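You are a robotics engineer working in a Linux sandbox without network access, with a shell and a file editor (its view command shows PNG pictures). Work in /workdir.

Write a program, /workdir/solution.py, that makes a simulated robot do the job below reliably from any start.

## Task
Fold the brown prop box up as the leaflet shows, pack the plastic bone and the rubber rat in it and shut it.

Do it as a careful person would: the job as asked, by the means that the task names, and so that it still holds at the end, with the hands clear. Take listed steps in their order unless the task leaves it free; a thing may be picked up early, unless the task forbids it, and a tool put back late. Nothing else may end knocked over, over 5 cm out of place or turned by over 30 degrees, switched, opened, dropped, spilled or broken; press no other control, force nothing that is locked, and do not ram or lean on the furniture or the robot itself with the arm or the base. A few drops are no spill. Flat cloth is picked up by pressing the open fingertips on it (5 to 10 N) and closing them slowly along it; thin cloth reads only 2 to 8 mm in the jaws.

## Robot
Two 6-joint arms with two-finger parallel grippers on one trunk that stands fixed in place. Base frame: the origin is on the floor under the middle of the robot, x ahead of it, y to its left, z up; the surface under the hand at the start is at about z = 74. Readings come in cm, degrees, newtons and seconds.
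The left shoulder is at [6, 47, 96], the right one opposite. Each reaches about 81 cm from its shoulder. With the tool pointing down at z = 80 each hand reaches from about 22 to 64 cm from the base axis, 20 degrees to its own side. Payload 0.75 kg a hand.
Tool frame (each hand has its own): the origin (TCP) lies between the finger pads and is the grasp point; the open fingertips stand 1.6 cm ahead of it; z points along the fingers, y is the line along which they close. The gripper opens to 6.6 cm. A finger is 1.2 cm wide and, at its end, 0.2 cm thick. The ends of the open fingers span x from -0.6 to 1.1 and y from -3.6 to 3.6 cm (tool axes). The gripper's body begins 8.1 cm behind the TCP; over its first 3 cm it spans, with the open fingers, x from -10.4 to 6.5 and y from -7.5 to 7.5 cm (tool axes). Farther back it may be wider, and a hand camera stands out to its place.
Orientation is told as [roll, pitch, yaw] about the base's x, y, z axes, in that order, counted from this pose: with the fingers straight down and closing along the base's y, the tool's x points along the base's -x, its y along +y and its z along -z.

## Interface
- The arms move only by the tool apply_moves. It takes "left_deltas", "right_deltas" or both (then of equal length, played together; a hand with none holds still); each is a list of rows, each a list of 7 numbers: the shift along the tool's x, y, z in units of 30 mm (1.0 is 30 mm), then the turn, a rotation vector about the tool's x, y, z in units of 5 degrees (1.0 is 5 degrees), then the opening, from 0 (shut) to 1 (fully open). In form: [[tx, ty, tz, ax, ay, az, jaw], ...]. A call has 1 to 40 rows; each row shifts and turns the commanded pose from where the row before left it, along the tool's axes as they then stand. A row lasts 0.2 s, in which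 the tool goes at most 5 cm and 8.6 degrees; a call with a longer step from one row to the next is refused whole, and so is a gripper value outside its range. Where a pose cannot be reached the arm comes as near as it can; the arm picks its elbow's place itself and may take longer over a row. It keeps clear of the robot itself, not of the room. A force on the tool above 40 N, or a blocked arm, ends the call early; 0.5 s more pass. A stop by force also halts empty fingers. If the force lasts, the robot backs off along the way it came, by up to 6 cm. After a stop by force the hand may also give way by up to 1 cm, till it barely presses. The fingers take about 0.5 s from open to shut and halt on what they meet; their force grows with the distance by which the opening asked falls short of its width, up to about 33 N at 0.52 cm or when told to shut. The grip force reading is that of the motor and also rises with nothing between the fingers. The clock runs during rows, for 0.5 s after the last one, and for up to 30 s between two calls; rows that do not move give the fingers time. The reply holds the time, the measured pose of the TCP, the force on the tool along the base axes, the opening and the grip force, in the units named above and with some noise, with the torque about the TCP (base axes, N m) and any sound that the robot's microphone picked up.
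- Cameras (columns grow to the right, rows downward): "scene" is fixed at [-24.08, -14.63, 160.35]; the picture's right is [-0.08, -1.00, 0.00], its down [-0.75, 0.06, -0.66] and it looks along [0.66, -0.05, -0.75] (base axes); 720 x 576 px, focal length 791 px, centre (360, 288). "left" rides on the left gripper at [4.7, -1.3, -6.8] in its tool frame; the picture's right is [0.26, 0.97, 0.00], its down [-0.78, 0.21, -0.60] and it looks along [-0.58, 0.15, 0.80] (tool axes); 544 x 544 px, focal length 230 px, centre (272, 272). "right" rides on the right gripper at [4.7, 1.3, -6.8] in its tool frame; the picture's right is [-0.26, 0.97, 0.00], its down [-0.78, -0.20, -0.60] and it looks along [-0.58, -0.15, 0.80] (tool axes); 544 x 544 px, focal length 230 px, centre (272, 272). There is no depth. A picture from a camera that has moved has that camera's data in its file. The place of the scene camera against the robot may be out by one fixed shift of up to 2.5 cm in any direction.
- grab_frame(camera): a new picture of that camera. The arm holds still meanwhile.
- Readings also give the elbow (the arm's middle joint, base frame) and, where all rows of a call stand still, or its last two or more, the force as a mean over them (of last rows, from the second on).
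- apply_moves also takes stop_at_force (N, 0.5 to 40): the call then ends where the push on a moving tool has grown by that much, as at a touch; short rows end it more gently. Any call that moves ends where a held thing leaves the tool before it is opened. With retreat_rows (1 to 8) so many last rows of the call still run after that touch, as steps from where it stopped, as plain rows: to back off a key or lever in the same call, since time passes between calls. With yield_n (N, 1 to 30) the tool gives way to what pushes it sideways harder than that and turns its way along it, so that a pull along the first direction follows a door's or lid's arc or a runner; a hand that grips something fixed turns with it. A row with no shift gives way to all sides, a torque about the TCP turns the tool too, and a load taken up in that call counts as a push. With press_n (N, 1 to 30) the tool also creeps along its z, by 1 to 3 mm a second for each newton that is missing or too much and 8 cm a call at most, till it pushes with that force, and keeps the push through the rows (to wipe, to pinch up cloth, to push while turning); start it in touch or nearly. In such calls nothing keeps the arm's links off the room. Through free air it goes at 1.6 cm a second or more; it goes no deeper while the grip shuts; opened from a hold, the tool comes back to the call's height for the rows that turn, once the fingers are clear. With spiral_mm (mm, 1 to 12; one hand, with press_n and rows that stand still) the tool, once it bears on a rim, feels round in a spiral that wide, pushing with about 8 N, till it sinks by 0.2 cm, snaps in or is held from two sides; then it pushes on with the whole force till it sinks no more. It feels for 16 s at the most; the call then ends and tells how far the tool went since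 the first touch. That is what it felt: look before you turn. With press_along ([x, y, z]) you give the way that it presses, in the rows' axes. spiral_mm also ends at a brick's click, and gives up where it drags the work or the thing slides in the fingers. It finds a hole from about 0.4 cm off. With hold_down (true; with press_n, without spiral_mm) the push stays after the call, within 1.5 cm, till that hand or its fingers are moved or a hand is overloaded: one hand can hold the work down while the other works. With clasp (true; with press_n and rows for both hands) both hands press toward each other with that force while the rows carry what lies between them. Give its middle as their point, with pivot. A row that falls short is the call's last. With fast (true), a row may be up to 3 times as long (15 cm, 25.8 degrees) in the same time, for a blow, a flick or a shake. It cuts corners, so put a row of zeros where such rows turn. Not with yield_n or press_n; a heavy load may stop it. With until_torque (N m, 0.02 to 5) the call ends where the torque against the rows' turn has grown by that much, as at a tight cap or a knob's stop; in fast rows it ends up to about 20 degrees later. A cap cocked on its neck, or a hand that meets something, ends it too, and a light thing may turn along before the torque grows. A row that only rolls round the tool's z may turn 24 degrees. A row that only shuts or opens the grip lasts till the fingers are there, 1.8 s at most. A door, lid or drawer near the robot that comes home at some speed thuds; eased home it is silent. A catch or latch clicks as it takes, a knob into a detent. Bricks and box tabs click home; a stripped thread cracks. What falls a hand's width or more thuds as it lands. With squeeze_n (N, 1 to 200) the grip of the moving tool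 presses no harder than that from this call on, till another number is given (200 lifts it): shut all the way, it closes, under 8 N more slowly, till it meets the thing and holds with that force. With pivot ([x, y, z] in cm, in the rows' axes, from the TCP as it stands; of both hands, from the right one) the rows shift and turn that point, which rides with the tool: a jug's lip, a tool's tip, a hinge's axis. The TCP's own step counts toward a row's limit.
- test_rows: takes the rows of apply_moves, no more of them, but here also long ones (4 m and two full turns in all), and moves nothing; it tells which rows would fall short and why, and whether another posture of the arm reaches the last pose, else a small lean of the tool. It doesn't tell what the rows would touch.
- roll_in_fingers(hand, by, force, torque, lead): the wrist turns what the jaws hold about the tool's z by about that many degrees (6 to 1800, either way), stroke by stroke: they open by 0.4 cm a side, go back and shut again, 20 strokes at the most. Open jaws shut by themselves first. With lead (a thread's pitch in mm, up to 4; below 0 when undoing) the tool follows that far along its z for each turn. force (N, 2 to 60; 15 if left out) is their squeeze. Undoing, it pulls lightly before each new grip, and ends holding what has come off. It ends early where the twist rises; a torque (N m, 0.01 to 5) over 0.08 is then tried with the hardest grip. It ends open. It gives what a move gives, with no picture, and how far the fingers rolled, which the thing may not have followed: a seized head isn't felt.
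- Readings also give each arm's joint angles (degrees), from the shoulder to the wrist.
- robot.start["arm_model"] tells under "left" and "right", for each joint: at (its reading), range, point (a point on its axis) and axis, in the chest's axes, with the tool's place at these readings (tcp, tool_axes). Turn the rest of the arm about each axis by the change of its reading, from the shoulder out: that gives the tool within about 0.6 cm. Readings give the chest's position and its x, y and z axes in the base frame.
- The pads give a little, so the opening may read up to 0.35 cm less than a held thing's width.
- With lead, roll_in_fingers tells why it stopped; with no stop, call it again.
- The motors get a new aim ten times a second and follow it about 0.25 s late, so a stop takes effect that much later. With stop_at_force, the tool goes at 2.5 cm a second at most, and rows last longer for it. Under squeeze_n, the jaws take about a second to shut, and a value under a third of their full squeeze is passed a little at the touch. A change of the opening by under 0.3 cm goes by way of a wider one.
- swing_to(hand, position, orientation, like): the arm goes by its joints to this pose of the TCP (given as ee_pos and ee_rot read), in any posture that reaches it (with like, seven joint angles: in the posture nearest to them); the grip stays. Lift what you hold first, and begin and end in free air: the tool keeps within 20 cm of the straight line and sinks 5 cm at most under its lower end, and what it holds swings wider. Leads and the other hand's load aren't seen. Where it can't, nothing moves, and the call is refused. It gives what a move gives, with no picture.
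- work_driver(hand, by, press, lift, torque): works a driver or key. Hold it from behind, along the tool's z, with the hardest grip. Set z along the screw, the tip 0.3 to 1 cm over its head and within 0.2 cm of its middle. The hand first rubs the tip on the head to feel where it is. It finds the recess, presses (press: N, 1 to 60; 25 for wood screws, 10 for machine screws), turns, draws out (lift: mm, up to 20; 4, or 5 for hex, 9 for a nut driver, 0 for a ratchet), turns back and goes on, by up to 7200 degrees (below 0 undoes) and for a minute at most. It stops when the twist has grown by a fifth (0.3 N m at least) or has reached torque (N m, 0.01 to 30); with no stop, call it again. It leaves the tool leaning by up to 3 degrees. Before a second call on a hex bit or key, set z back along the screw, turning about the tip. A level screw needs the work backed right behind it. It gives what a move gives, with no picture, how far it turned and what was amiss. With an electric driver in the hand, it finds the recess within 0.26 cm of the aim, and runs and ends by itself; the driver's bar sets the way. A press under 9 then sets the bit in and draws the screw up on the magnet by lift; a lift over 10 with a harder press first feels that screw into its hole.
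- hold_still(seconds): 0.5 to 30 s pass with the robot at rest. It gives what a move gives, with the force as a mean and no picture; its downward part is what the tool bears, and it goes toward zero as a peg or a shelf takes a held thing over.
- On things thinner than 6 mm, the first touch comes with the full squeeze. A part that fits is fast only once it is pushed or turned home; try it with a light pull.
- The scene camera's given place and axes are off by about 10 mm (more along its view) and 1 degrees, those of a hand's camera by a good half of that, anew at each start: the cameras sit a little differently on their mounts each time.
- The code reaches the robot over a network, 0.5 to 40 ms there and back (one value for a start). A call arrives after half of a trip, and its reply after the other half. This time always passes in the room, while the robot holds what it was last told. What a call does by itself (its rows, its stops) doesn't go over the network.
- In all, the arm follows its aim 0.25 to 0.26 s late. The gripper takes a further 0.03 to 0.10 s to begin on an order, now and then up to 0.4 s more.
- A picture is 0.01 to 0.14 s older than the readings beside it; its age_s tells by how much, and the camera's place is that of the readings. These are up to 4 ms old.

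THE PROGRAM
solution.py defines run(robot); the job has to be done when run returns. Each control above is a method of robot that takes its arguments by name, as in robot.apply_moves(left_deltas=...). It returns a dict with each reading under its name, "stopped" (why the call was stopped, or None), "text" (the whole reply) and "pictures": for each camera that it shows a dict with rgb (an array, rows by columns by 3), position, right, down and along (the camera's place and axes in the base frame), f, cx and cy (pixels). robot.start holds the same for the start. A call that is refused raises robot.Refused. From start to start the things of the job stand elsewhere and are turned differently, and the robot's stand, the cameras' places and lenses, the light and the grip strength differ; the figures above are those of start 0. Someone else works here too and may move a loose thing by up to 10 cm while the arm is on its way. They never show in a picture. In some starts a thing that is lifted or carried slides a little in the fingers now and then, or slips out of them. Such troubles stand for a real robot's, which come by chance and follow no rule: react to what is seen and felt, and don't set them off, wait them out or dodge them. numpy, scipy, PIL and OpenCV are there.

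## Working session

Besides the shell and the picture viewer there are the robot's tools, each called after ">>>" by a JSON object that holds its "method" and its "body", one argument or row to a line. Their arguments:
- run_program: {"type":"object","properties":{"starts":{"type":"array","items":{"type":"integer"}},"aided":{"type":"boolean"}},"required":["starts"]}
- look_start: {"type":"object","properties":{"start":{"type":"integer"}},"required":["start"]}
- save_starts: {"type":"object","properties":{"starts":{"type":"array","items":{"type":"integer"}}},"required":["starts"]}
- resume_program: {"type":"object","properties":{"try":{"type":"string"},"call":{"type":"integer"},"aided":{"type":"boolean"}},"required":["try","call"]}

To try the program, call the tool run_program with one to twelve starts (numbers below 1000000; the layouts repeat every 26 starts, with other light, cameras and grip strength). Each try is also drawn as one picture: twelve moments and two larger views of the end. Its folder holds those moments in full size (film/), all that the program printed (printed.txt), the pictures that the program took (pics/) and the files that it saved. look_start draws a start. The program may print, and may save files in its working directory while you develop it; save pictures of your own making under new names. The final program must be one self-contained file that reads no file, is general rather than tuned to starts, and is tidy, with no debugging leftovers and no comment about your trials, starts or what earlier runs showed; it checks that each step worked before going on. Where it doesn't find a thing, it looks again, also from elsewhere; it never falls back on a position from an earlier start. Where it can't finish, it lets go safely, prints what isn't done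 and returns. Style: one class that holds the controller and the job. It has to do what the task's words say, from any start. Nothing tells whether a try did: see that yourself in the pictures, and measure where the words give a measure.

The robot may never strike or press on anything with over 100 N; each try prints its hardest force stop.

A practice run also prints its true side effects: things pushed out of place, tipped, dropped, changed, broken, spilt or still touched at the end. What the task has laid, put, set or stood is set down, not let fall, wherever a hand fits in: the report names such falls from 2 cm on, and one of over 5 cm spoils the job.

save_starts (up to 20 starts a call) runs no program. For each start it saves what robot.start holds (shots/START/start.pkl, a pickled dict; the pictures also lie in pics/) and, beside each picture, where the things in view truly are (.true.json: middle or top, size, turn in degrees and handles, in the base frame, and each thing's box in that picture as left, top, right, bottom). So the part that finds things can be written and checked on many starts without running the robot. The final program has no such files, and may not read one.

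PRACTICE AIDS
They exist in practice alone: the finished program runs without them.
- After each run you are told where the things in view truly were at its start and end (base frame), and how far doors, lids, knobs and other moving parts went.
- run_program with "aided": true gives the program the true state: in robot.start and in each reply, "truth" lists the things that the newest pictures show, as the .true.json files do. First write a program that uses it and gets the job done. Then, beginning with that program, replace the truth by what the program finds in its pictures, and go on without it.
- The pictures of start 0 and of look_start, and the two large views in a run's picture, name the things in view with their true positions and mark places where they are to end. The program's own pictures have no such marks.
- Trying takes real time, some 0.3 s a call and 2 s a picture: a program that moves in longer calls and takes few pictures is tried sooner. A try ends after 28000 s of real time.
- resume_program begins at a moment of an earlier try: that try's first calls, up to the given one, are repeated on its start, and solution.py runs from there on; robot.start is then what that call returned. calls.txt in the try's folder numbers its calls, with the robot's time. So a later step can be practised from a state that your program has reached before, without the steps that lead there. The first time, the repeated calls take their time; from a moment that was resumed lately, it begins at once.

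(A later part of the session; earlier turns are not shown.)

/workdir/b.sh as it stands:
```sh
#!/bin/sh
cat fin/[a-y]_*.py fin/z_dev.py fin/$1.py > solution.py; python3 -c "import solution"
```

```bash
cd /workdir; cat runs/073_start1/log.txt | cut -c1-200
```

```text
#607 == 16 shutting the lid t=1442 real=0
#610   look r ok 97:0.89 (36,-8,6)e(-0.3,0.0,-0.3) 
#612   look l ok 243:0.93 (36,-8,6)e(-0.2,0.0,-0.1) 
#614     l (-5.1,9.6,5.3) e(-0.1,-0.1,0.1) r(0.4,0.0,0.0) j1.1 w1.8 F(-5,10,6)  B(0.2,0.0,0.1)
#616     l (-5.0,8.4,5.1) e(0.0,0.0,0.0) r(0.1,-0.1,0.0) j1.1 w1.1 F(-4,11,5)  B(0.2,-0.1,0.1)
#618     l (-5.1,8.5,4.8) e(-0.1,0.0,0.0) r(0.3,-0.3,0.1) j0.7 w1.1 F(5,-8,20)  B(0.2,-0.1,0.1)
#620   look r ok 98:0.90 (36,-8,6)e(-0.2,0.0,-0.1) 
#623     r (2.6,-25.7,5.3) e(0.1,0.4,-0.1) r(0.8,-0.1,0.9) j0.0 w0.0 F(3,-3,4)  B(0.2,-0.1,0.1)
#625     r (2.1,-7.2,19.5) e(-0.4,0.5,0.0) r(0.0,-0.6,0.6) j0.0 w0.0 F(-11,-6,2) lbe=90 rbe=90 bw=89 l=8 B(0.2,0.0,0.1)
#627     r (2.3,-1.4,16.4) e(-0.2,0.4,0.3) r(0.1,-0.6,0.6) j0.0 w0.0 F(-11,-7,4) l=33 B(0.2,0.0,0.1)
#629     r (2.4,1.7,16.8) e(-0.1,0.2,0.2) r(-0.2,-0.5,0.2) j6.6 w6.6 F(1,-1,-9) l=44 B(0.2,0.0,0.1)
#631     r (2.6,3.9,14.1) e(0.1,0.1,0.4) r(0.1,-0.9,-0.3) j6.6 w6.6 F(-12,-14,0) l=50 B(0.2,0.0,0.1)
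#633     r (2.8,3.0,9.9) e(0.3,0.0,0.4) r(0.0,-1.4,-0.6) j6.6 w6.6 F(-13,-13,2) bw=84 l=70 lf=98 B(0.1,0.1,0.1)
#635     r (2.9,3.7,7.7) e(0.4,-0.2,0.3) r(-0.1,-1.2,-0.7) j6.6 w6.6 F(-14,-15,3) l=78 B(0.1,0.1,0.1)
#637     r (2.9,4.2,6.3) e(0.4,-0.2,0.1) r(-0.3,-0.9,-0.5) j6.6 w6.6 F(-12,-18,3) bw=89 l=81 B(0.1,0.1,0.1)
#639     l (-5.2,15.5,10.6) e(-0.2,0.1,0.0) r(-0.1,0.3,0.0) j1.1 w1.1 F(6,-9,-7)  B(0.1,0.1,0.1)
#641     r (2.6,5.1,6.3) e(0.1,0.0,-0.1) r(-0.5,-0.4,-0.3) j6.6 w6.6 F(15,20,-2) l=84 lf=94 B(0.1,0.5,1.1)
#643     r (2.5,5.4,5.7) e(0.0,-0.2,0.1) r(-0.5,-0.4,0.0) j6.6 w6.6 F(7,8,4) l=92 lf=88 B(0.1,0.6,1.1)
#646     r (2.4,5.2,20.4) e(-0.1,0.2,0.4) r(0.5,-0.8,-0.3) j6.6 w6.6 F(-1,1,-9) l=95 lf=85 B(0.1,0.6,1.1)
#649   look r ok 108:0.88 (36,-8,6)e(-0.3,0.0,-0.7) l=88~1/95
#649   look r ok 124:0.87 (36,-8,6)e(-0.3,0.0,-0.7) bw=87~1/88 l=87~1/95 lf=71~2/85
#649   look r ok 65:0.80 66:0.59 (36,-8,6)e(-0.3,0.1,-0.8) bw=54~9/88 l=63~11/95 lf=64~35/85
#649   look r BAD 68:0.65 69:0.66 (36,-8,6)e(0.0,-0.6,-1.1) bw=25~10/88 l=20~12/95 lf=60~35/85
#650 == END t=1523 real=142 True ['rubber rat', 'plastic bone']
```

```bash
cd /workdir; ./b.sh x2
```

```text
(no output)
```

>>> {"method": "run_program", "body": {
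  "starts": [23,9,24,20,0,29,31,36,37,40,48,51],
  "aided": true
}}

```text
start 23: the program ran to its end; ended at 1512 s after 652 calls; force stops 4, the hardest at 46 N; side effects: none; picture: runs/074_start23/film.png
truly, at the start (base frame, cm): brown prop box middle [48.2, -10.2, 74.1], turned 178.0 degrees; plastic bone middle [47.1, 19.0, 75.2], turned -141.0 degrees; brown prop box inside top [48.2, -10.4, 74.3], turned 178.0 degrees; rubber rat middle [69.1, 20.7, 75.3], turned 20.0 degrees; brown prop box right side middle [37.6, -9.8, 74.1], turned to 0.0 degrees (shut 90.0, open 0.0); brown prop box right back ear middle [37.1, -20.8, 74.1], turned to 0.0 degrees (shut 90.0, open 0.0); brown prop box right front ear middle [38.1, 1.5, 74.1], turned to -0.0 degrees (shut 90.0, open 0.0); brown prop box back wall middle [47.7, -21.3, 74.1], turned to -0.0 degrees (shut 90.0, open 0.0); brown prop box right lid wing middle [37.6, -31.8, 74.1], turned to 0.0 degrees (shut 90.0, open 0.0); brown prop box front wall middle [48.6, 0.9, 74.1], turned to -0.0 degrees (shut 90.0, open 0.0); brown prop box lid middle [47.2, -31.9, 74.1], turned to 0.0 degrees (shut 90.0, open 0.0); brown prop box wall top middle [48.8, 3.7, 74.1], turned to -0.0 degrees (shut 90.0, open 0.0); brown prop box inner wall middle [48.9, 6.4, 74.1], turned to 0.0 degrees (shut 90.0, open 0.0); brown prop box left side middle [58.8, -10.7, 74.1], turned to 0.0 degrees (shut 90.0, open 0.0); brown prop box left back ear middle [58.3, -21.7, 74.1], turned to 0.0 degrees (shut 90.0, open 0.0); brown prop box left front ear middle [59.2, 0.5, 74.1], turned to -0.0 degrees (shut 90.0, open 0.0)
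truly, at the end (base frame, cm): brown prop box middle [39.8, -10.8, 74.1], turned -176.0 degrees; plastic bone middle [36.7, -12.4, 75.5], turned 104.0 degrees; brown prop box inside top [39.8, -10.9, 74.3], turned -176.0 degrees; rubber rat middle [42.5, -13.0, 75.6], turned 106.0 degrees; brown prop box right back ear middle [35.0, -19.5, 76.6], turned to 89.4 degrees (shut 90.0, open 0.0); brown prop box back wall middle [40.4, -19.5, 76.6], turned to 87.6 degrees (shut 90.0, open 0.0); brown prop box wall top middle [39.1, -2.4, 79.0], turned to 91.4 degrees (shut 90.0, open 0.0); brown prop box left back ear middle [45.8, -18.7, 76.6], turned to 89.4 degrees (shut 90.0, open 0.0); brown prop box front wall middle [39.1, -2.1, 76.6], turned to 89.4 degrees (shut 90.0, open 0.0); brown prop box right lid wing middle [32.4, -11.8, 76.8], turned to 98.8 degrees (shut 90.0, open 0.0); brown prop box inner wall middle [39.2, -2.8, 76.6], turned to 87.8 degrees (shut 90.0, open 0.0); brown prop box lid middle [39.8, -11.5, 78.7], turned to 94.7 degrees (shut 90.0, open 0.0); brown prop box right side middle [31.6, -11.4, 76.6], turned to 89.6 degrees (shut 90.0, open 0.0); brown prop box lid flap middle [39.2, -3.3, 76.4], turned to 85.0 degrees (shut 90.0, open 0.0)
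truly, parts that move: brown prop box right side turns from 90 (shut) to 0 (open) degrees: 0 at the start, 0 to 146.8 on the way, 89.6 at the end; brown prop box right back ear turns from 90 (shut) to 0 (open) degrees: 0 at the start, -25.1 to 149.1 on the way, 89.4 at the end; brown prop box right front ear turns from 90 (shut) to 0 (open) degrees: -0 at the start, -24.7 to 141.6 on the way, 89.6 at the end; brown prop box back wall turns from 90 (shut) to 0 (open) degrees: -0 at the start, -0.7 to 90.5 on the way, 87.6 at the end; brown prop box right lid wing turns from 90 (shut) to 0 (open) degrees: 0 at the start, 0 to 167.4 on the way, 98.8 at the end; brown prop box front wall turns from 90 (shut) to 0 (open) degrees: -0 at the start, -0.2 to 90.6 on the way, 89.4 at the end; brown prop box lid turns from 90 (shut) to 0 (open) degrees: 0 at the start, -0.4 to 94.7 on the way, 94.7 at the end; brown prop box wall top turns from 90 (shut) to 0 (open) degrees: -0 at the start, -0.1 to 96.3 on the way, 91.4 at the end

start 9: the program ran to its end; ended at 1918 s after 795 calls; force stops 15, the hardest at 48 N; side effects: none; picture: runs/074_start9/film.png
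truly, at the start (base frame, cm): brown prop box middle [44.4, -9.3, 74.1], turned -150.0 degrees; plastic bone middle [42.6, 21.9, 75.2], turned -133.0 degrees; brown prop box inside top [44.5, -9.5, 74.3], turned -150.0 degrees; rubber rat middle [55.4, 20.6, 75.3], turned -78.0 degrees; brown prop box inner wall middle [36.2, 5.2, 74.1], turned to 0.0 degrees (shut 90.0, open 0.0); brown prop box wall top middle [37.5, 2.8, 74.1], turned to -0.0 degrees (shut 90.0, open 0.0); brown prop box left front ear middle [48.1, 5.7, 74.1], turned to -0.0 degrees (shut 90.0, open 0.0); brown prop box front wall middle [38.9, 0.3, 74.1], turned to -0.0 degrees (shut 90.0, open 0.0); brown prop box right front ear middle [29.6, -4.8, 74.1], turned to -0.0 degrees (shut 90.0, open 0.0); brown prop box right side middle [35.2, -14.6, 74.1], turned to 0.0 degrees (shut 90.0, open 0.0); brown prop box left side middle [53.7, -4.1, 74.1], turned to 0.0 degrees (shut 90.0, open 0.0); brown prop box right back ear middle [40.7, -24.2, 74.1], turned to 0.0 degrees (shut 90.0, open 0.0); brown prop box back wall middle [49.9, -19.0, 74.1], turned to -0.0 degrees (shut 90.0, open 0.0)
truly, at the end (base frame, cm): brown prop box middle [35.9, -8.2, 74.1], turned -176.0 degrees; plastic bone middle [33.0, -7.2, 75.5], turned -96.0 degrees; brown prop box inside top [35.9, -8.3, 74.3], turned -176.0 degrees; rubber rat middle [39.5, -7.4, 75.6], turned -119.0 degrees; brown prop box wall top middle [35.3, 0.2, 79.0], turned to 92.8 degrees (shut 90.0, open 0.0); brown prop box front wall middle [35.3, 0.5, 76.6], turned to 89.4 degrees (shut 90.0, open 0.0); brown prop box right back ear middle [31.2, -16.9, 76.6], turned to 89.4 degrees (shut 90.0, open 0.0); brown prop box inner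 wall middle [35.3, -0.2, 76.6], turned to 86.4 degrees (shut 90.0, open 0.0); brown prop box lid flap middle [35.3, -0.7, 76.7], turned to 86.0 degrees (shut 90.0, open 0.0); brown prop box back wall middle [36.6, -16.9, 76.6], turned to 87.5 degrees (shut 90.0, open 0.0); brown prop box left back ear middle [42.0, -16.1, 76.6], turned to 89.4 degrees (shut 90.0, open 0.0); brown prop box right side middle [27.8, -8.8, 76.6], turned to 89.5 degrees (shut 90.0, open 0.0); brown prop box right lid wing middle [28.6, -9.2, 77.0], turned to 99.4 degrees (shut 90.0, open 0.0); brown prop box lid middle [36.0, -8.9, 78.9], turned to 93.7 degrees (shut 90.0, open 0.0)
truly, parts that move: brown prop box inner wall turns from 90 (shut) to 0 (open) degrees: 0 at the start, -0.1 to 108.9 on the way, 86.4 at the end; brown prop box wall top turns from 90 (shut) to 0 (open) degrees: -0 at the start, -0.2 to 96.3 on the way, 92.8 at the end; brown prop box left front ear turns from 90 (shut) to 0 (open) degrees: -0 at the start, -7.5 to 136.2 on the way, 89.9 at the end; brown prop box front wall turns from 90 (shut) to 0 (open) degrees: -0 at the start, -0.3 to 90.6 on the way, 89.4 at the end; brown prop box right front ear turns from 90 (shut) to 0 (open) degrees: -0 at the start, -16.4 to 143.3 on the way, 90 at the end; brown prop box right side turns from 90 (shut) to 0 (open) degrees: 0 at the start, 0 to 143.6 on the way, 89.5 at the end; brown prop box left side turns from 90 (shut) to 0 (open) degrees: 0 at the start, 0 to 140.1 on the way, 89.5 at the end; brown prop box right back ear turns from 90 (shut) to 0 (open) degrees: 0 at the start, -16.7 to 148.5 on the way, 89.4 at the end

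start 24: the program ran to its end; ended at 2101 s after 932 calls; force stops 15, the hardest at 44 N; side effects: none; picture: runs/074_start24/film.png
truly, at the start (base frame, cm): brown prop box middle [33.5, -13.2, 74.1], turned 142.0 degrees; plastic bone middle [38.3, 9.8, 75.2], turned 43.0 degrees; brown prop box inside top [33.4, -13.3, 74.3], turned 142.0 degrees; rubber rat middle [54.1, -20.9, 75.3], turned 28.0 degrees; leaflet middle [54.6, -46.2, 87.3], turned -134.0 degrees; brown prop box left back ear middle [35.1, -28.4, 74.1], turned to 0.0 degrees (shut 90.0, open 0.0); brown prop box left side middle [41.9, -19.7, 74.1], turned to 0.0 degrees (shut 90.0, open 0.0); brown prop box left lid wing middle [27.6, -36.5, 74.1], turned to 0.0 degrees (shut 90.0, open 0.0); brown prop box back wall middle [26.7, -22.0, 74.1], turned to -0.0 degrees (shut 90.0, open 0.0); brown prop box right front ear middle [32.0, 2.2, 74.1], turned to -0.0 degrees (shut 90.0, open 0.0); brown prop box lid middle [20.2, -30.4, 74.1], turned to 0.0 degrees (shut 90.0, open 0.0); brown prop box right side middle [25.1, -6.7, 74.1], turned to 0.0 degrees (shut 90.0, open 0.0); brown prop box front wall middle [40.4, -4.4, 74.1], turned to -0.0 degrees (shut 90.0, open 0.0); brown prop box left front ear middle [48.8, -10.8, 74.1], turned to -0.0 degrees (shut 90.0, open 0.0); brown prop box wall top middle [42.1, -2.2, 74.1], turned to -0.0 degrees (shut 90.0, open 0.0); brown prop box inner wall middle [43.7, 0.0, 74.1], turned to 0.0 degrees (shut 90.0, open 0.0)
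truly, at the end (base frame, cm): brown prop box middle [31.5, -2.0, 74.1], turned -180.0 degrees; plastic bone middle [28.3, -44.3, 75.2], turned 149.0 degrees; brown prop box inside top [31.5, -2.1, 74.3], turned -180.0 degrees; rubber rat middle [52.4, -6.9, 75.3], turned 100.0 degrees; brown prop box left side middle [39.7, -1.9, 76.6], turned to 89.1 degrees (shut 90.0, open 0.0); brown prop box left back ear middle [37.0, -10.5, 76.6], turned to 84.6 degrees (shut 90.0, open 0.0); brown prop box left front ear middle [36.7, 6.4, 76.6], turned to 89.6 degrees (shut 90.0, open 0.0); brown prop box wall top middle [31.5, 6.4, 79.1], turned to 89.0 degrees (shut 90.0, open 0.0); brown prop box inner wall middle [31.5, 6.0, 76.6], turned to 90.2 degrees (shut 90.0, open 0.0); brown prop box front wall middle [31.5, 6.7, 76.6], turned to 89.4 degrees (shut 90.0, open 0.0); brown prop box back wall middle [31.6, -13.1, 74.1], turned to -0.0 degrees (shut 90.0, open 0.0); brown prop box right back ear middle [26.1, -10.6, 76.6], turned to 84.7 degrees (shut 90.0, open 0.0); brown prop box right side middle [23.3, -2.0, 76.6], turned to 89.1 degrees (shut 90.0, open 0.0); brown prop box right front ear middle [26.2, 6.3, 76.6], turned to 89.6 degrees (shut 90.0, open 0.0); brown prop box left lid wing middle [39.2, -24.0, 76.0], turned to 94.7 degrees (shut 90.0, open 0.0); brown prop box lid middle [31.6, -23.7, 74.1], turned to -0.0 degrees (shut 90.0, open 0.0)
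truly, parts that move: brown prop box left back ear turns from 90 (shut) to 0 (open) degrees: 0 at the start, -7.7 to 146.1 on the way, 84.6 at the end; brown prop box left side turns from 90 (shut) to 0 (open) degrees: 0 at the start, 0 to 139.8 on the way, 89.1 at the end; brown prop box left lid wing turns from 90 (shut) to 0 (open) degrees: 0 at the start, 0 to 159.7 on the way, 94.7 at the end; brown prop box back wall turns from 90 (shut) to 0 (open) degrees: -0 at the start, -0.9 to 3.8 on the way, -0 at the end; brown prop box right front ear turns from 90 (shut) to 0 (open) degrees: -0 at the start, -9.8 to 141.3 on the way, 89.6 at the end; brown prop box lid turns from 90 (shut) to 0 (open) degrees: 0 at the start, -0.4 to 0.6 on the way, -0 at the end; brown prop box right side turns from 90 (shut) to 0 (open) degrees: 0 at the start, 0 to 140.9 on the way, 89.1 at the end; brown prop box front wall turns from 90 (shut) to 0 (open) degrees: -0 at the start, -0.2 to 90.9 on the way, 89.4 at the end

start 20: the program ran to its end; ended at 1548 s after 679 calls; force stops 13, the hardest at 58 N; side effects: none; picture: runs/074_start20/film.png
truly, at the start (base frame, cm): brown prop box middle [31.7, -6.1, 74.1], turned -163.0 degrees; plastic bone middle [56.8, 11.1, 75.2], turned 16.0 degrees; brown prop box inside top [31.7, -6.3, 74.3], turned -163.0 degrees; rubber rat middle [52.3, 21.8, 75.3], turned 20.0 degrees; brown prop box left front ear middle [38.5, 7.7, 74.1], turned to -0.0 degrees (shut 90.0, open 0.0); brown prop box right side middle [21.6, -9.3, 74.1], turned to 0.0 degrees (shut 90.0, open 0.0); brown prop box inner wall middle [26.8, 9.8, 74.1], turned to 0.0 degrees (shut 90.0, open 0.0); brown prop box wall top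 middle [27.6, 7.1, 74.1], turned to -0.0 degrees (shut 90.0, open 0.0); brown prop box front wall middle [28.4, 4.5, 74.1], turned to -0.0 degrees (shut 90.0, open 0.0); brown prop box back wall middle [35.0, -16.8, 74.1], turned to -0.0 degrees (shut 90.0, open 0.0); brown prop box right front ear middle [18.2, 1.5, 74.1], turned to -0.0 degrees (shut 90.0, open 0.0); brown prop box left side middle [41.8, -3.0, 74.1], turned to 0.0 degrees (shut 90.0, open 0.0); brown prop box right back ear middle [24.8, -19.9, 74.1], turned to 0.0 degrees (shut 90.0, open 0.0); brown prop box left back ear middle [45.1, -13.6, 74.1], turned to 0.0 degrees (shut 90.0, open 0.0); brown prop box lid middle [38.1, -26.9, 74.1], turned to 0.0 degrees (shut 90.0, open 0.0); brown prop box right lid wing middle [29.0, -30.0, 74.1], turned to 0.0 degrees (shut 90.0, open 0.0)
truly, at the end (base frame, cm): brown prop box middle [37.0, -8.9, 74.1], turned -173.0 degrees; plastic bone middle [34.2, -10.1, 75.5], turned -74.0 degrees; brown prop box inside top [37.0, -9.0, 74.3], turned -173.0 degrees; rubber rat middle [41.0, -9.5, 75.6], turned -75.0 degrees; brown prop box wall top middle [35.9, -0.6, 79.0], turned to 92.8 degrees (shut 90.0, open 0.0); brown prop box right back ear middle [32.7, -17.9, 76.6], turned to 89.4 degrees (shut 90.0, open 0.0); brown prop box front wall middle [35.8, -0.3, 76.6], turned to 89.4 degrees (shut 90.0, open 0.0); brown prop box back wall middle [38.1, -17.6, 76.6], turned to 87.6 degrees (shut 90.0, open 0.0); brown prop box inner wall middle [35.9, -1.0, 76.6], turned to 86.3 degrees (shut 90.0, open 0.0); brown prop box lid flap middle [36.0, -1.4, 76.4], turned to 85.0 degrees (shut 90.0, open 0.0); brown prop box left back ear middle [43.4, -16.5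, 76.6], turned to 89.4 degrees (shut 90.0, open 0.0); brown prop box right lid wing middle [29.7, -10.3, 76.8], turned to 98.9 degrees (shut 90.0, open 0.0); brown prop box lid middle [37.0, -9.6, 78.7], turned to 94.7 degrees (shut 90.0, open 0.0); brown prop box right side middle [28.9, -9.9, 76.6], turned to 89.7 degrees (shut 90.0, open 0.0)
truly, parts that move: brown prop box left front ear turns from 90 (shut) to 0 (open) degrees: -0 at the start, -13.3 to 135.1 on the way, 89.6 at the end; brown prop box right side turns from 90 (shut) to 0 (open) degrees: 0 at the start, 0 to 144.9 on the way, 89.7 at the end; brown prop box inner wall turns from 90 (shut) to 0 (open) degrees: 0 at the start, 0 to 109.2 on the way, 86.3 at the end; brown prop box wall top turns from 90 (shut) to 0 (open) degrees: -0 at the start, -0.1 to 99.2 on the way, 92.8 at the end; brown prop box front wall turns from 90 (shut) to 0 (open) degrees: -0 at the start, -0.2 to 90.6 on the way, 89.4 at the end; brown prop box back wall turns from 90 (shut) to 0 (open) degrees: -0 at the start, -1.8 to 90.5 on the way, 87.6 at the end; brown prop box right front ear turns from 90 (shut) to 0 (open) degrees: -0 at the start, -19.7 to 141.6 on the way, 89.6 at the end; brown prop box left side turns from 90 (shut) to 0 (open) degrees: 0 at the start, 0 to 142.5 on the way, 89.7 at the end

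start 0: the program ran to its end; ended at 1794 s after 780 calls; force stops 10, the hardest at 47 N; side effects: none; picture: runs/074_start0/film.png
truly, at the start (base frame, cm): brown prop box middle [36.4, -23.6, 74.1], turned 136.0 degrees; plastic bone middle [29.9, 1.7, 75.2], turned 1.0 degrees; brown prop box inside top [36.3, -23.8, 74.3], turned 136.0 degrees; rubber rat middle [51.1, -3.4, 75.3], turned 125.0 degrees; brown prop box right front ear middle [36.7, -8.2, 74.1], turned to -0.0 degrees (shut 90.0, open 0.0); brown prop box left back ear middle [36.4, -39.0, 74.1], turned to 0.0 degrees (shut 90.0, open 0.0); brown prop box inner wall middle [48.0, -11.7, 74.1], turned to 0.0 degrees (shut 90.0, open 0.0); brown prop box wall top middle [46.1, -13.7, 74.1], turned to -0.0 degrees (shut 90.0, open 0.0); brown prop box left side middle [44.1, -31.0, 74.1], turned to 0.0 degrees (shut 90.0, open 0.0); brown prop box right side middle [28.8, -16.3, 74.1], turned to 0.0 degrees (shut 90.0, open 0.0); brown prop box front wall middle [44.2, -15.7, 74.1], turned to -0.0 degrees (shut 90.0, open 0.0); leaflet middle [61.3, -42.4, 87.3], turned -144.0 degrees; brown prop box back wall middle [28.7, -31.6, 74.1], turned to -0.0 degrees (shut 90.0, open 0.0); brown prop box left lid wing middle [28.0, -46.2, 74.1], turned to 0.0 degrees (shut 90.0, open 0.0); brown prop box lid middle [21.3, -39.3, 74.1], turned to 0.0 degrees (shut 90.0, open 0.0); brown prop box left front ear middle [51.9, -22.9, 74.1], turned to -0.0 degrees (shut 90.0, open 0.0)
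truly, at the end (base frame, cm): brown prop box middle [35.9, -14.2, 74.1], turned 169.0 degrees; plastic bone middle [32.7, -15.2, 75.5], turned -89.0 degrees; brown prop box inside top [35.9, -14.4, 74.3], turned 169.0 degrees; rubber rat middle [38.1, -16.0, 75.6], turned 73.0 degrees; brown prop box back wall middle [34.2, -22.8, 76.6], turned to 88.4 degrees (shut 90.0, open 0.0); brown prop box right back ear middle [29.0, -21.4, 76.6], turned to 89.5 degrees (shut 90.0, open 0.0); brown prop box left back ear middle [39.6, -23.5, 76.6], turned to 89.5 degrees (shut 90.0, open 0.0); leaflet middle [61.5, -42.6, 87.3], turned -143.0 degrees; brown prop box lid middle [35.8, -14.9, 78.7], turned to 93.9 degrees (shut 90.0, open 0.0); brown prop box right lid wing middle [28.6, -13.2, 76.8], turned to 99.2 degrees (shut 90.0, open 0.0); brown prop box left lid wing middle [43.2, -16.1, 76.8], turned to 96.0 degrees (shut 90.0, open 0.0); brown prop box right side middle [27.9, -12.7, 76.6], turned to 89.6 degrees (shut 90.0, open 0.0); brown prop box left side middle [43.9, -15.8, 76.6], turned to 89.6 degrees (shut 90.0, open 0.0); brown prop box wall top middle [37.5, -6.0, 79.0], turned to 92.4 degrees (shut 90.0, open 0.0); brown prop box front wall middle [37.5, -5.7, 76.6], turned to 89.4 degrees (shut 90.0, open 0.0); brown prop box inner wall middle [37.4, -6.4, 76.6], turned to 86.8 degrees (shut 90.0, open 0.0)
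truly, parts that move: brown prop box right front ear turns from 90 (shut) to 0 (open) degrees: -0 at the start, -13.5 to 137.7 on the way, 89.6 at the end; brown prop box left back ear turns from 90 (shut) to 0 (open) degrees: 0 at the start, -6.7 to 144.5 on the way, 89.5 at the end; brown prop box inner wall turns from 90 (shut) to 0 (open) degrees: 0 at the start, 0 to 109.7 on the way, 86.8 at the end; brown prop box wall top turns from 90 (shut) to 0 (open) degrees: -0 at the start, -0.1 to 101.9 on the way, 92.4 at the end; brown prop box left side turns from 90 (shut) to 0 (open) degrees: 0 at the start, 0 to 139 on the way, 89.6 at the end; brown prop box right side turns from 90 (shut) to 0 (open) degrees: 0 at the start, 0 to 142.6 on the way, 89.6 at the end; brown prop box front wall turns from 90 (shut) to 0 (open) degrees: -0 at the start, -0.3 to 89.9 on the way, 89.4 at the end; brown prop box back wall turns from 90 (shut) to 0 (open) degrees: -0 at the start, -0.5 to 90.5 on the way, 88.4 at the end

start 29: the program ran to its end; ended at 1221 s after 532 calls; force stops 11, the hardest at 47 N; side effects: none; picture: runs/074_start29/film.png
truly, at the start (base frame, cm): brown prop box middle [39.6, -5.0, 74.1], turned -152.0 degrees; plastic bone middle [38.1, 21.3, 75.2], turned -166.0 degrees; brown prop box inside top [39.7, -5.1, 74.3], turned -152.0 degrees; rubber rat middle [64.3, 22.2, 75.3], turned 94.0 degrees; brown prop box inner wall middle [31.8, 9.8, 74.1], turned to 0.0 degrees (shut 90.0, open 0.0); brown prop box left front ear middle [43.7, 9.9, 74.1], turned to -0.0 degrees (shut 90.0, open 0.0); brown prop box wall top middle [33.1, 7.3, 74.1], turned to -0.0 degrees (shut 90.0, open 0.0); brown prop box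 front wall middle [34.4, 4.9, 74.1], turned to -0.0 degrees (shut 90.0, open 0.0); brown prop box right side middle [30.2, -9.9, 74.1], turned to 0.0 degrees (shut 90.0, open 0.0); brown prop box right front ear middle [25.0, 0.0, 74.1], turned to -0.0 degrees (shut 90.0, open 0.0); brown prop box right back ear middle [35.4, -19.7, 74.1], turned to 0.0 degrees (shut 90.0, open 0.0); brown prop box back wall middle [44.8, -14.8, 74.1], turned to -0.0 degrees (shut 90.0, open 0.0); brown prop box left side middle [49.0, 0.0, 74.1], turned to 0.0 degrees (shut 90.0, open 0.0); brown prop box right lid wing middle [41.4, -29.0, 74.1], turned to 0.0 degrees (shut 90.0, open 0.0); brown prop box left back ear middle [54.1, -9.8, 74.1], turned to 0.0 degrees (shut 90.0, open 0.0); brown prop box lid middle [49.7, -24.2, 74.1], turned to 0.0 degrees (shut 90.0, open 0.0)
truly, at the end (base frame, cm): brown prop box middle [34.2, -26.8, 74.1], turned -160.0 degrees; plastic bone middle [38.1, 21.3, 75.2], turned -166.0 degrees; brown prop box inside top [34.2, -27.0, 74.3], turned -160.0 degrees; rubber rat middle [64.3, 22.2, 75.3], turned 94.0 degrees; brown prop box right back ear middle [29.9, -40.1, 76.6], turned to -0.1 degrees (shut 90.0, open 0.0); brown prop box right lid wing middle [32.5, -50.8, 74.2], turned to 0.3 degrees (shut 90.0, open 0.0); brown prop box right side middle [26.2, -29.7, 76.6], turned to 83.2 degrees (shut 90.0, open 0.0); brown prop box back wall middle [37.9, -37.3, 74.1], turned to 0.0 degrees (shut 90.0, open 0.0); brown prop box lid middle [41.5, -47.3, 74.1], turned to -0.0 degrees (shut 90.0, open 0.0); brown prop box lid flap middle [44.9, -56.9, 74.2], turned to 0.0 degrees (shut 90.0, open 0.0); brown prop box left lid wing middle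 [50.6, -44.4, 74.2], turned to 0.3 degrees (shut 90.0, open 0.0); brown prop box left back ear middle [47.9, -33.7, 74.2], turned to 0.9 degrees (shut 90.0, open 0.0); brown prop box right front ear middle [22.5, -19.1, 76.6], turned to -0.2 degrees (shut 90.0, open 0.0); brown prop box left side middle [44.2, -23.3, 74.2], turned to 0.2 degrees (shut 90.0, open 0.0); brown prop box front wall middle [30.5, -16.4, 74.2], turned to 0.3 degrees (shut 90.0, open 0.0); brown prop box wall top middle [29.5, -13.7, 74.2], turned to -0.1 degrees (shut 90.0, open 0.0)
truly, parts that move: brown prop box inner wall turns from 90 (shut) to 0 (open) degrees: 0 at the start, -0.1 to 0 on the way, -0.1 at the end; brown prop box left front ear turns from 90 (shut) to 0 (open) degrees: -0 at the start, -0 to 0.6 on the way, 0.4 at the end; brown prop box wall top turns from 90 (shut) to 0 (open) degrees: -0 at the start, -0.2 to -0 on the way, -0.1 at the end; brown prop box front wall turns from 90 (shut) to 0 (open) degrees: -0 at the start, -0 to 0.7 on the way, 0.3 at the end; brown prop box right side turns from 90 (shut) to 0 (open) degrees: 0 at the start, 0 to 142 on the way, 83.2 at the end; brown prop box right front ear turns from 90 (shut) to 0 (open) degrees: -0 at the start, -12.1 to 0.5 on the way, -0.2 at the end; brown prop box right back ear turns from 90 (shut) to 0 (open) degrees: 0 at the start, -12.3 to 0.6 on the way, -0.1 at the end; brown prop box back wall turns from 90 (shut) to 0 (open) degrees: -0 at the start, -0.2 to 0.5 on the way, 0 at the end
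Not done: raising the left side; turning the left front ear in; turning the right front ear in; turning the left back ear in; turning the right back ear in; creasing the top of the front wall; locking the front wall; raising the left lid wing; raising the right lid wing; creasing the lid flap; raising the back wall; packing the rubber rat; packing the plastic bone; shutting the lid

start 31: the program ran to its end; ended at 1719 s after 714 calls; force stops 4, the hardest at 40 N; side effects: none; picture: runs/074_start31/film.png
truly, at the start (base frame, cm): brown prop box middle [38.4, -9.1, 74.1], turned 166.0 degrees; plastic bone middle [41.1, 16.5, 75.2], turned 2.0 degrees; brown prop box inside top [38.3, -9.2, 74.3], turned 166.0 degrees; rubber rat middle [59.1, 7.3, 75.3], turned 78.0 degrees; brown prop box inner wall middle [42.4, 7.1, 74.1], turned to 0.0 degrees (shut 90.0, open 0.0); brown prop box wall top middle [41.7, 4.5, 74.1], turned to -0.0 degrees (shut 90.0, open 0.0); brown prop box right front ear middle [30.8, 4.4, 74.1], turned to -0.0 degrees (shut 90.0, open 0.0); brown prop box front wall middle [41.0, 1.7, 74.1], turned to -0.0 degrees (shut 90.0, open 0.0); brown prop box left front ear middle [51.3, -0.7, 74.1], turned to -0.0 degrees (shut 90.0, open 0.0); brown prop box back wall middle [35.7, -19.9, 74.1], turned to -0.0 degrees (shut 90.0, open 0.0); brown prop box right back ear middle [25.4, -17.3, 74.1], turned to 0.0 degrees (shut 90.0, open 0.0); brown prop box right side middle [28.0, -6.5, 74.1], turned to 0.0 degrees (shut 90.0, open 0.0); brown prop box lid middle [33.1, -30.1, 74.1], turned to 0.0 degrees (shut 90.0, open 0.0); brown prop box right lid wing middle [23.7, -28.1, 74.1], turned to 0.0 degrees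 (shut 90.0, open 0.0); brown prop box left back ear middle [46.0, -22.3, 74.1], turned to 0.0 degrees (shut 90.0, open 0.0); brown prop box left side middle [48.7, -11.6, 74.1], turned to 0.0 degrees (shut 90.0, open 0.0)
truly, at the end (base frame, cm): brown prop box middle [36.0, -8.2, 74.1], turned -176.0 degrees; plastic bone middle [39.3, -8.6, 75.5], turned -85.0 degrees; brown prop box inside top [36.0, -8.3, 74.3], turned -176.0 degrees; rubber rat middle [34.4, -8.9, 75.6], turned -97.0 degrees; brown prop box wall top middle [35.4, 0.2, 79.0], turned to 94.9 degrees (shut 90.0, open 0.0); brown prop box front wall middle [35.4, 0.5, 76.6], turned to 89.4 degrees (shut 90.0, open 0.0); brown prop box right back ear middle [31.1, -16.9, 76.6], turned to 89.4 degrees (shut 90.0, open 0.0); brown prop box inner wall middle [35.4, -0.2, 76.6], turned to 84.3 degrees (shut 90.0, open 0.0); brown prop box back wall middle [36.6, -16.9, 76.6], turned to 87.6 degrees (shut 90.0, open 0.0); brown prop box lid flap middle [35.4, -0.7, 76.4], turned to 85.0 degrees (shut 90.0, open 0.0); brown prop box left back ear middle [41.9, -16.1, 76.6], turned to 89.4 degrees (shut 90.0, open 0.0); brown prop box right side middle [27.8, -8.7, 76.6], turned to 89.8 degrees (shut 90.0, open 0.0); brown prop box right lid wing middle [28.6, -9.1, 76.8], turned to 98.9 degrees (shut 90.0, open 0.0); brown prop box lid middle [36.0, -8.9, 78.7], turned to 94.7 degrees (shut 90.0, open 0.0)
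truly, parts that move: brown prop box inner wall turns from 90 (shut) to 0 (open) degrees: 0 at the start, -0.1 to 108.9 on the way, 84.3 at the end; brown prop box wall top turns from 90 (shut) to 0 (open) degrees: -0 at the start, -0.1 to 97.4 on the way, 94.9 at the end; brown prop box right front ear turns from 90 (shut) to 0 (open) degrees: -0 at the start, -10.8 to 145.9 on the way, 89.6 at the end; brown prop box front wall turns from 90 (shut) to 0 (open) degrees: -0 at the start, -1.1 to 90 on the way, 89.4 at the end; brown prop box left front ear turns from 90 (shut) to 0 (open) degrees: -0 at the start, -3.8 to 139.5 on the way, 89.6 at the end; brown prop box back wall turns from 90 (shut) to 0 (open) degrees: -0 at the start, -0.5 to 90.5 on the way, 87.6 at the end; brown prop box right back ear turns from 90 (shut) to 0 (open) degrees: 0 at the start, -11 to 144.8 on the way, 89.4 at the end; brown prop box right side turns from 90 (shut) to 0 (open) degrees: 0 at the start, 0 to 141.3 on the way, 89.8 at the end

start 36: the program ran to its end; ended at 2101 s after 1015 calls; force stops 119, the hardest at 49 N; side effects: prop box is still touched; prop box front is still touched; prop box inner is still touched; picture: runs/074_start36/film.png
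truly, at the start (base frame, cm): brown prop box middle [49.2, -22.3, 74.1], turned 155.0 degrees; plastic bone middle [37.7, 6.2, 75.2], turned 26.0 degrees; brown prop box inside top [49.1, -22.4, 74.3], turned 155.0 degrees; rubber rat middle [52.8, 6.9, 75.3], turned -127.0 degrees; brown prop box back wall middle [44.5, -32.4, 74.1], turned to -0.0 degrees (shut 90.0, open 0.0); brown prop box right back ear middle [34.9, -27.8, 74.1], turned to 0.0 degrees (shut 90.0, open 0.0); brown prop box right side middle [39.6, -17.8, 74.1], turned to 0.0 degrees (shut 90.0, open 0.0); brown prop box left back ear middle [54.1, -36.8, 74.1], turned to 0.0 degrees (shut 90.0, open 0.0); brown prop box left side middle [58.8, -26.8, 74.1], turned to 0.0 degrees (shut 90.0, open 0.0); brown prop box lid middle [40.0, -42.0, 74.1], turned to 0.0 degrees (shut 90.0, open 0.0); brown prop box front wall middle [53.9, -12.2, 74.1], turned to -0.0 degrees (shut 90.0, open 0.0); brown prop box right lid wing middle [31.1, -38.2, 74.1], turned to 0.0 degrees (shut 90.0, open 0.0); brown prop box right front ear middle [44.4, -7.6, 74.1], turned to -0.0 degrees (shut 90.0, open 0.0); brown prop box wall top middle [55.1, -9.7, 74.1], turned to -0.0 degrees (shut 90.0, open 0.0); brown prop box left lid wing middle [48.5, -46.3, 74.1], turned to 0.0 degrees (shut 90.0, open 0.0); brown prop box left front ear middle [63.6, -16.6, 74.1], turned to -0.0 degrees (shut 90.0, open 0.0)
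truly, at the end (base frame, cm): brown prop box middle [37.2, -9.7, 74.1], turned -169.0 degrees; plastic bone middle [65.3, -38.0, 75.2], turned 61.0 degrees; brown prop box inside top [37.2, -9.9, 74.3], turned -169.0 degrees; rubber rat middle [52.8, 6.9, 75.3], turned -127.0 degrees; brown prop box front wall middle [35.5, -1.3, 76.6], turned to 90.5 degrees (shut 90.0, open 0.0); brown prop box inner wall middle [35.7, -2.4, 77.4], turned to 133.1 degrees (shut 90.0, open 0.0); brown prop box wall top middle [35.5, -1.5, 79.4], turned to 27.4 degrees (shut 90.0, open 0.0); brown prop box right front ear middle [30.4, -2.6, 76.6], turned to 90.0 degrees (shut 90.0, open 0.0); brown prop box back wall middle [39.4, -20.7, 74.2], turned to 0.3 degrees (shut 90.0, open 0.0); brown prop box right back ear middle [33.6, -19.3, 76.6], turned to 82.4 degrees (shut 90.0, open 0.0); brown prop box left back ear middle [44.2, -17.2, 76.6], turned to 82.2 degrees (shut 90.0, open 0.0); brown prop box right side middle [29.2, -11.3, 76.6], turned to 90.1 degrees (shut 90.0, open 0.0); brown prop box left side middle [45.2, -8.2, 76.6], turned to 90.1 degrees (shut 90.0, open 0.0); brown prop box lid middle [41.4, -31.1, 74.2], turned to -0.3 degrees (shut 90.0, open 0.0); brown prop box right lid wing middle [32.1, -33.3, 74.2], turned to 0.1 degrees (shut 90.0, open 0.0); brown prop box left lid wing middle [50.9, -29.5, 74.2], turned to 0.1 degrees (shut 90.0, open 0.0)
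truly, parts that move: brown prop box back wall turns from 90 (shut) to 0 (open) degrees: -0 at the start, -1.7 to 6.3 on the way, 0.3 at the end; brown prop box right back ear turns from 90 (shut) to 0 (open) degrees: 0 at the start, -20.2 to 142.2 on the way, 82.4 at the end; brown prop box right side turns from 90 (shut) to 0 (open) degrees: 0 at the start, 0 to 145 on the way, 90.1 at the end; brown prop box left back ear turns from 90 (shut) to 0 (open) degrees: 0 at the start, -11.7 to 141.7 on the way, 82.2 at the end; brown prop box left side turns from 90 (shut) to 0 (open) degrees: 0 at the start, 0 to 141.6 on the way, 90.1 at the end; brown prop box lid turns from 90 (shut) to 0 (open) degrees: 0 at the start, -0.6 to 0.6 on the way, -0.3 at the end; brown prop box front wall turns from 90 (shut) to 0 (open) degrees: -0 at the start, -0.2 to 90.6 on the way, 90.5 at the end; brown prop box right lid wing turns from 90 (shut) to 0 (open) degrees: 0 at the start, 0 to 0.2 on the way, 0.1 at the end

start 37: the program ran to its end; ended at 1628 s after 690 calls; force stops 18, the hardest at 51 N; side effects: none; picture: runs/074_start37/film.png
truly, at the start (base frame, cm): brown prop box middle [36.3, -2.7, 74.1], turned 178.0 degrees; plastic bone middle [42.9, 26.3, 75.2], turned 34.0 degrees; brown prop box inside top [36.3, -2.8, 74.3], turned 178.0 degrees; rubber rat middle [66.2, 15.7, 75.3], turned 39.0 degrees; brown prop box back wall middle [35.8, -13.8, 74.1], turned to -0.0 degrees (shut 90.0, open 0.0); brown prop box right side middle [25.7, -2.2, 74.1], turned to 0.0 degrees (shut 90.0, open 0.0); brown prop box left side middle [46.9, -3.1, 74.1], turned to 0.0 degrees (shut 90.0, open 0.0); brown prop box right back ear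 middle [25.3, -13.3, 74.1], turned to 0.0 degrees (shut 90.0, open 0.0); brown prop box inner wall middle [37.0, 14.0, 74.1], turned to 0.0 degrees (shut 90.0, open 0.0); brown prop box left back ear middle [46.4, -14.2, 74.1], turned to 0.0 degrees (shut 90.0, open 0.0); brown prop box front wall middle [36.8, 8.4, 74.1], turned to -0.0 degrees (shut 90.0, open 0.0); brown prop box wall top middle [36.9, 11.2, 74.1], turned to -0.0 degrees (shut 90.0, open 0.0); brown prop box right front ear middle [26.2, 9.0, 74.1], turned to -0.0 degrees (shut 90.0, open 0.0); brown prop box lid middle [35.4, -24.4, 74.1], turned to 0.0 degrees (shut 90.0, open 0.0); brown prop box left front ear middle [47.4, 8.1, 74.1], turned to -0.0 degrees (shut 90.0, open 0.0); brown prop box right lid wing middle [25.8, -24.3, 74.1], turned to 0.0 degrees (shut 90.0, open 0.0)
truly, at the end (base frame, cm): brown prop box middle [36.2, -4.7, 74.1], turned -170.0 degrees; plastic bone middle [39.2, -5.3, 75.5], turned -70.0 degrees; brown prop box inside top [36.3, -4.9, 74.3], turned -170.0 degrees; rubber rat middle [33.6, -7.0, 75.6], turned 110.0 degrees; brown prop box wall top middle [34.8, 3.5, 79.0], turned to 93.9 degrees (shut 90.0, open 0.0); brown prop box front wall middle [34.8, 3.9, 76.6], turned to 89.4 degrees (shut 90.0, open 0.0); brown prop box inner wall middle [34.9, 3.2, 76.6], turned to 85.2 degrees (shut 90.0, open 0.0); brown prop box lid flap middle [35.0, 2.7, 76.4], turned to 85.0 degrees (shut 90.0, open 0.0); brown prop box right side middle [28.2, -6.1, 76.6], turned to 89.7 degrees (shut 90.0, open 0.0); brown prop box right lid wing middle [29.0, -6.4, 76.8], turned to 99.9 degrees (shut 90.0, open 0.0); brown prop box right back ear middle [32.3, -13.8,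 76.6], turned to 89.4 degrees (shut 90.0, open 0.0); brown prop box lid middle [36.4, -5.4, 78.7], turned to 94.7 degrees (shut 90.0, open 0.0); brown prop box back wall middle [37.7, -13.3, 76.6], turned to 87.6 degrees (shut 90.0, open 0.0); brown prop box left back ear middle [43.0, -12.0, 76.6], turned to 89.4 degrees (shut 90.0, open 0.0)
truly, parts that move: brown prop box back wall turns from 90 (shut) to 0 (open) degrees: -0 at the start, -0.7 to 90.5 on the way, 87.6 at the end; brown prop box right side turns from 90 (shut) to 0 (open) degrees: 0 at the start, 0 to 144.3 on the way, 89.7 at the end; brown prop box left side turns from 90 (shut) to 0 (open) degrees: 0 at the start, 0 to 140.7 on the way, 89.7 at the end; brown prop box right back ear turns from 90 (shut) to 0 (open) degrees: 0 at the start, -18.5 to 144.4 on the way, 89.4 at the end; brown prop box inner wall turns from 90 (shut) to 0 (open) degrees: 0 at the start, 0 to 108.1 on the way, 85.2 at the end; brown prop box left back ear turns from 90 (shut) to 0 (open) degrees: 0 at the start, -9.8 to 142.8 on the way, 89.4 at the end; brown prop box front wall turns from 90 (shut) to 0 (open) degrees: -0 at the start, -0.3 to 90.6 on the way, 89.4 at the end; brown prop box wall top turns from 90 (shut) to 0 (open) degrees: -0 at the start, -0.1 to 96.6 on the way, 93.9 at the end

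start 40: the program ran to its end; ended at 1876 s after 866 calls; force stops 61, the hardest at 52 N; side effects: none; picture: runs/074_start40/film.png
truly, at the start (base frame, cm): brown prop box middle [35.6, -13.0, 74.1], turned 145.0 degrees; plastic bone middle [27.5, 12.4, 75.2], turned -134.0 degrees; brown prop box inside top [35.5, -13.2, 74.3], turned 145.0 degrees; rubber rat middle [53.4, 9.4, 75.3], turned 68.0 degrees; brown prop box right side middle [26.9, -6.9, 74.1], turned to 0.0 degrees (shut 90.0, open 0.0); brown prop box back wall middle [29.2, -22.1, 74.1], turned to -0.0 degrees (shut 90.0, open 0.0); brown prop box right back ear middle [20.5, -16.0, 74.1], turned to 0.0 degrees (shut 90.0, open 0.0); brown prop box left side middle [44.3, -19.1, 74.1], turned to 0.0 degrees (shut 90.0, open 0.0); brown prop box front wall middle [42.0, -3.9, 74.1], turned to -0.0 degrees (shut 90.0, open 0.0); brown prop box left back ear middle [37.9, -28.2, 74.1], turned to 0.0 degrees (shut 90.0, open 0.0); brown prop box right front ear middle [33.3, 2.3, 74.1], turned to -0.0 degrees (shut 90.0, open 0.0); brown prop box wall top middle [43.6, -1.6, 74.1], turned to -0.0 degrees (shut 90.0, open 0.0); brown prop box left front ear middle [50.7, -9.9, 74.1], turned to -0.0 degrees (shut 90.0, open 0.0); brown prop box inner wall middle [45.1, 0.6, 74.1], turned to 0.0 degrees (shut 90.0, open 0.0); brown prop box lid middle [23.1, -30.8, 74.1], turned to 0.0 degrees (shut 90.0, open 0.0); brown prop box right lid wing middle [15.0, -25.6, 74.1], turned to 0.0 degrees (shut 90.0, open 0.0)
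truly, at the end (base frame, cm): brown prop box middle [32.2, -12.1, 74.1], turned -173.0 degrees; plastic bone middle [41.0, 11.6, 75.2], turned 149.0 degrees; brown prop box inside top [32.2, -12.2, 74.3], turned -173.0 degrees; rubber rat middle [53.4, 9.4, 75.3], turned 68.0 degrees; brown prop box lid flap middle [36.3, -43.7, 74.2], turned to 0.1 degrees (shut 90.0, open 0.0); brown prop box right lid wing middle [25.5, -35.2, 74.2], turned to 0.2 degrees (shut 90.0, open 0.0); brown prop box lid middle [35.0, -33.6, 74.2], turned to -0.3 degrees (shut 90.0, open 0.0); brown prop box inner wall middle [30.5, 1.0, 77.8], turned to 88.5 degrees (shut 90.0, open 0.0); brown prop box left lid wing middle [44.5, -32.7, 74.2], turned to 0.2 degrees (shut 90.0, open 0.0); brown prop box right back ear middle [27.7, -21.3, 76.8], turned to 83.8 degrees (shut 90.0, open 0.0); brown prop box wall top middle [30.5, 1.6, 75.4], turned to 9.6 degrees (shut 90.0, open 0.0); brown prop box back wall middle [33.6, -23.1, 74.2], turned to 0.2 degrees (shut 90.0, open 0.0); brown prop box left back ear middle [39.1, -20.1, 76.9], turned to 79.5 degrees (shut 90.0, open 0.0); brown prop box right front ear middle [25.7, -4.3, 76.9], turned to 86.1 degrees (shut 90.0, open 0.0); brown prop box front wall middle [30.8, -1.1, 74.7], turned to 12.9 degrees (shut 90.0, open 0.0); brown prop box left front ear middle [36.7, -2.8, 77.0], turned to 83.5 degrees (shut 90.0, open 0.0)
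truly, parts that move: brown prop box right side turns from 90 (shut) to 0 (open) degrees: 0 at the start, 0 to 143.5 on the way, 84.9 at the end; brown prop box back wall turns from 90 (shut) to 0 (open) degrees: -0 at the start, -2.1 to 4 on the way, 0.2 at the end; brown prop box right back ear turns from 90 (shut) to 0 (open) degrees: 0 at the start, -16.4 to 144.5 on the way, 83.8 at the end; brown prop box left side turns from 90 (shut) to 0 (open) degrees: 0 at the start, 0 to 141.6 on the way, 82 at the end; brown prop box front wall turns from 90 (shut) to 0 (open) degrees: -0 at the start, -0.5 to 90.6 on the way, 12.9 at the end; brown prop box left back ear turns from 90 (shut) to 0 (open) degrees: 0 at the start, -11.5 to 144.3 on the way, 79.5 at the end; brown prop box right front ear turns from 90 (shut) to 0 (open) degrees: -0 at the start, -16.1 to 146.6 on the way, 86.1 at the end; brown prop box wall top turns from 90 (shut) to 0 (open) degrees: -0 at the start, -1.9 to 39.8 on the way, 9.6 at the end
Not done: locking the front wall; raising the left lid wing; raising the right lid wing; creasing the lid flap; raising the back wall; packing the rubber rat; packing the plastic bone; shutting the lid

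start 48: the program ran to its end; ended at 2091 s after 872 calls; force stops 3, the hardest at 44 N; side effects: none; picture: runs/074_start48/film.png
truly, at the start (base frame, cm): brown prop box middle [36.4, -10.3, 74.1], turned 166.0 degrees; plastic bone middle [29.1, 18.3, 75.2], turned -31.0 degrees; brown prop box inside top [36.4, -10.5, 74.3], turned 166.0 degrees; rubber rat middle [47.4, 17.1, 75.3], turned 17.0 degrees; brown prop box inner wall middle [40.6, 5.8, 74.1], turned to 0.0 degrees (shut 90.0, open 0.0); brown prop box right side middle [26.1, -7.6, 74.1], turned to 0.0 degrees (shut 90.0, open 0.0); brown prop box wall top middle [39.9, 3.2, 74.1], turned to -0.0 degrees (shut 90.0, open 0.0); brown prop box right back ear middle [23.4, -18.4, 74.1], turned to 0.0 degrees (shut 90.0, open 0.0); brown prop box right front ear middle [29.0, 3.2, 74.1], turned to -0.0 degrees (shut 90.0, open 0.0); brown prop box front wall middle [39.2, 0.5, 74.1], turned to -0.0 degrees (shut 90.0, open 0.0); brown prop box back wall middle [33.6, -21.1, 74.1], turned to -0.0 degrees (shut 90.0, open 0.0); brown prop box left side middle [46.7, -13.0, 74.1], turned to 0.0 degrees (shut 90.0, open 0.0); brown prop box left front ear middle [49.5, -2.1, 74.1], turned to -0.0 degrees (shut 90.0, open 0.0); brown prop box right lid wing middle [21.6, -29.3, 74.1], turned to 0.0 degrees (shut 90.0, open 0.0); brown prop box left back ear middle [43.9, -23.7, 74.1], turned to 0.0 degrees (shut 90.0, open 0.0); brown prop box lid middle [31.0, -31.3, 74.1], turned to 0.0 degrees (shut 90.0, open 0.0)
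truly, at the end (base frame, cm): brown prop box middle [35.3, -7.7, 74.1], turned -174.0 degrees; plastic bone middle [38.0, -8.7, 75.5], turned -84.0 degrees; brown prop box inside top [35.4, -7.8, 74.3], turned -174.0 degrees; rubber rat middle [33.5, -9.1, 75.6], turned -86.0 degrees; brown prop box wall top middle [34.5, 0.6, 79.0], turned to 90.7 degrees (shut 90.0, open 0.0); brown prop box front wall middle [34.4, 1.0, 76.6], turned to 89.4 degrees (shut 90.0, open 0.0); brown prop box inner wall middle [34.5, 0.3, 76.6], turned to 88.5 degrees (shut 90.0, open 0.0); brown prop box lid flap middle [34.6, -0.2, 76.4], turned to 85.3 degrees (shut 90.0, open 0.0); brown prop box right back ear middle [30.8, -16.5, 76.6], turned to 89.5 degrees (shut 90.0, open 0.0); brown prop box back wall middle [36.2, -16.4, 76.6], turned to 87.8 degrees (shut 90.0, open 0.0); brown prop box left back ear middle [41.6, -15.4, 76.6], turned to 89.4 degrees (shut 90.0, open 0.0); brown prop box right side middle [27.2, -8.5, 76.6], turned to 89.6 degrees (shut 90.0, open 0.0); brown prop box right lid wing middle [28.0, -8.9, 76.8], turned to 98.2 degrees (shut 90.0, open 0.0); brown prop box lid middle [35.4, -8.3, 78.7], turned to 94.5 degrees (shut 90.0, open 0.0)
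truly, parts that move: brown prop box inner wall turns from 90 (shut) to 0 (open) degrees: 0 at the start, -0.1 to 110 on the way, 88.5 at the end; brown prop box right side turns from 90 (shut) to 0 (open) degrees: 0 at the start, 0 to 147.1 on the way, 89.6 at the end; brown prop box wall top turns from 90 (shut) to 0 (open) degrees: -0 at the start, -0.4 to 96.9 on the way, 90.7 at the end; brown prop box right back ear turns from 90 (shut) to 0 (open) degrees: 0 at the start, -8.6 to 149.3 on the way, 89.5 at the end; brown prop box right front ear turns from 90 (shut) to 0 (open) degrees: -0 at the start, -25.5 to 147 on the way, 89.6 at the end; brown prop box front wall turns from 90 (shut) to 0 (open) degrees: -0 at the start, -0.2 to 90.3 on the way, 89.4 at the end; brown prop box back wall turns from 90 (shut) to 0 (open) degrees: -0 at the start, -0.6 to 90.5 on the way, 87.8 at the end; brown prop box left side turns from 90 (shut) to 0 (open) degrees: 0 at the start, 0 to 139.2 on the way, 89.6 at the end

start 51: the program ran to its end; ended at 1993 s after 853 calls; force stops 27, the hardest at 45 N; side effects: none; picture: runs/074_start51/film.png
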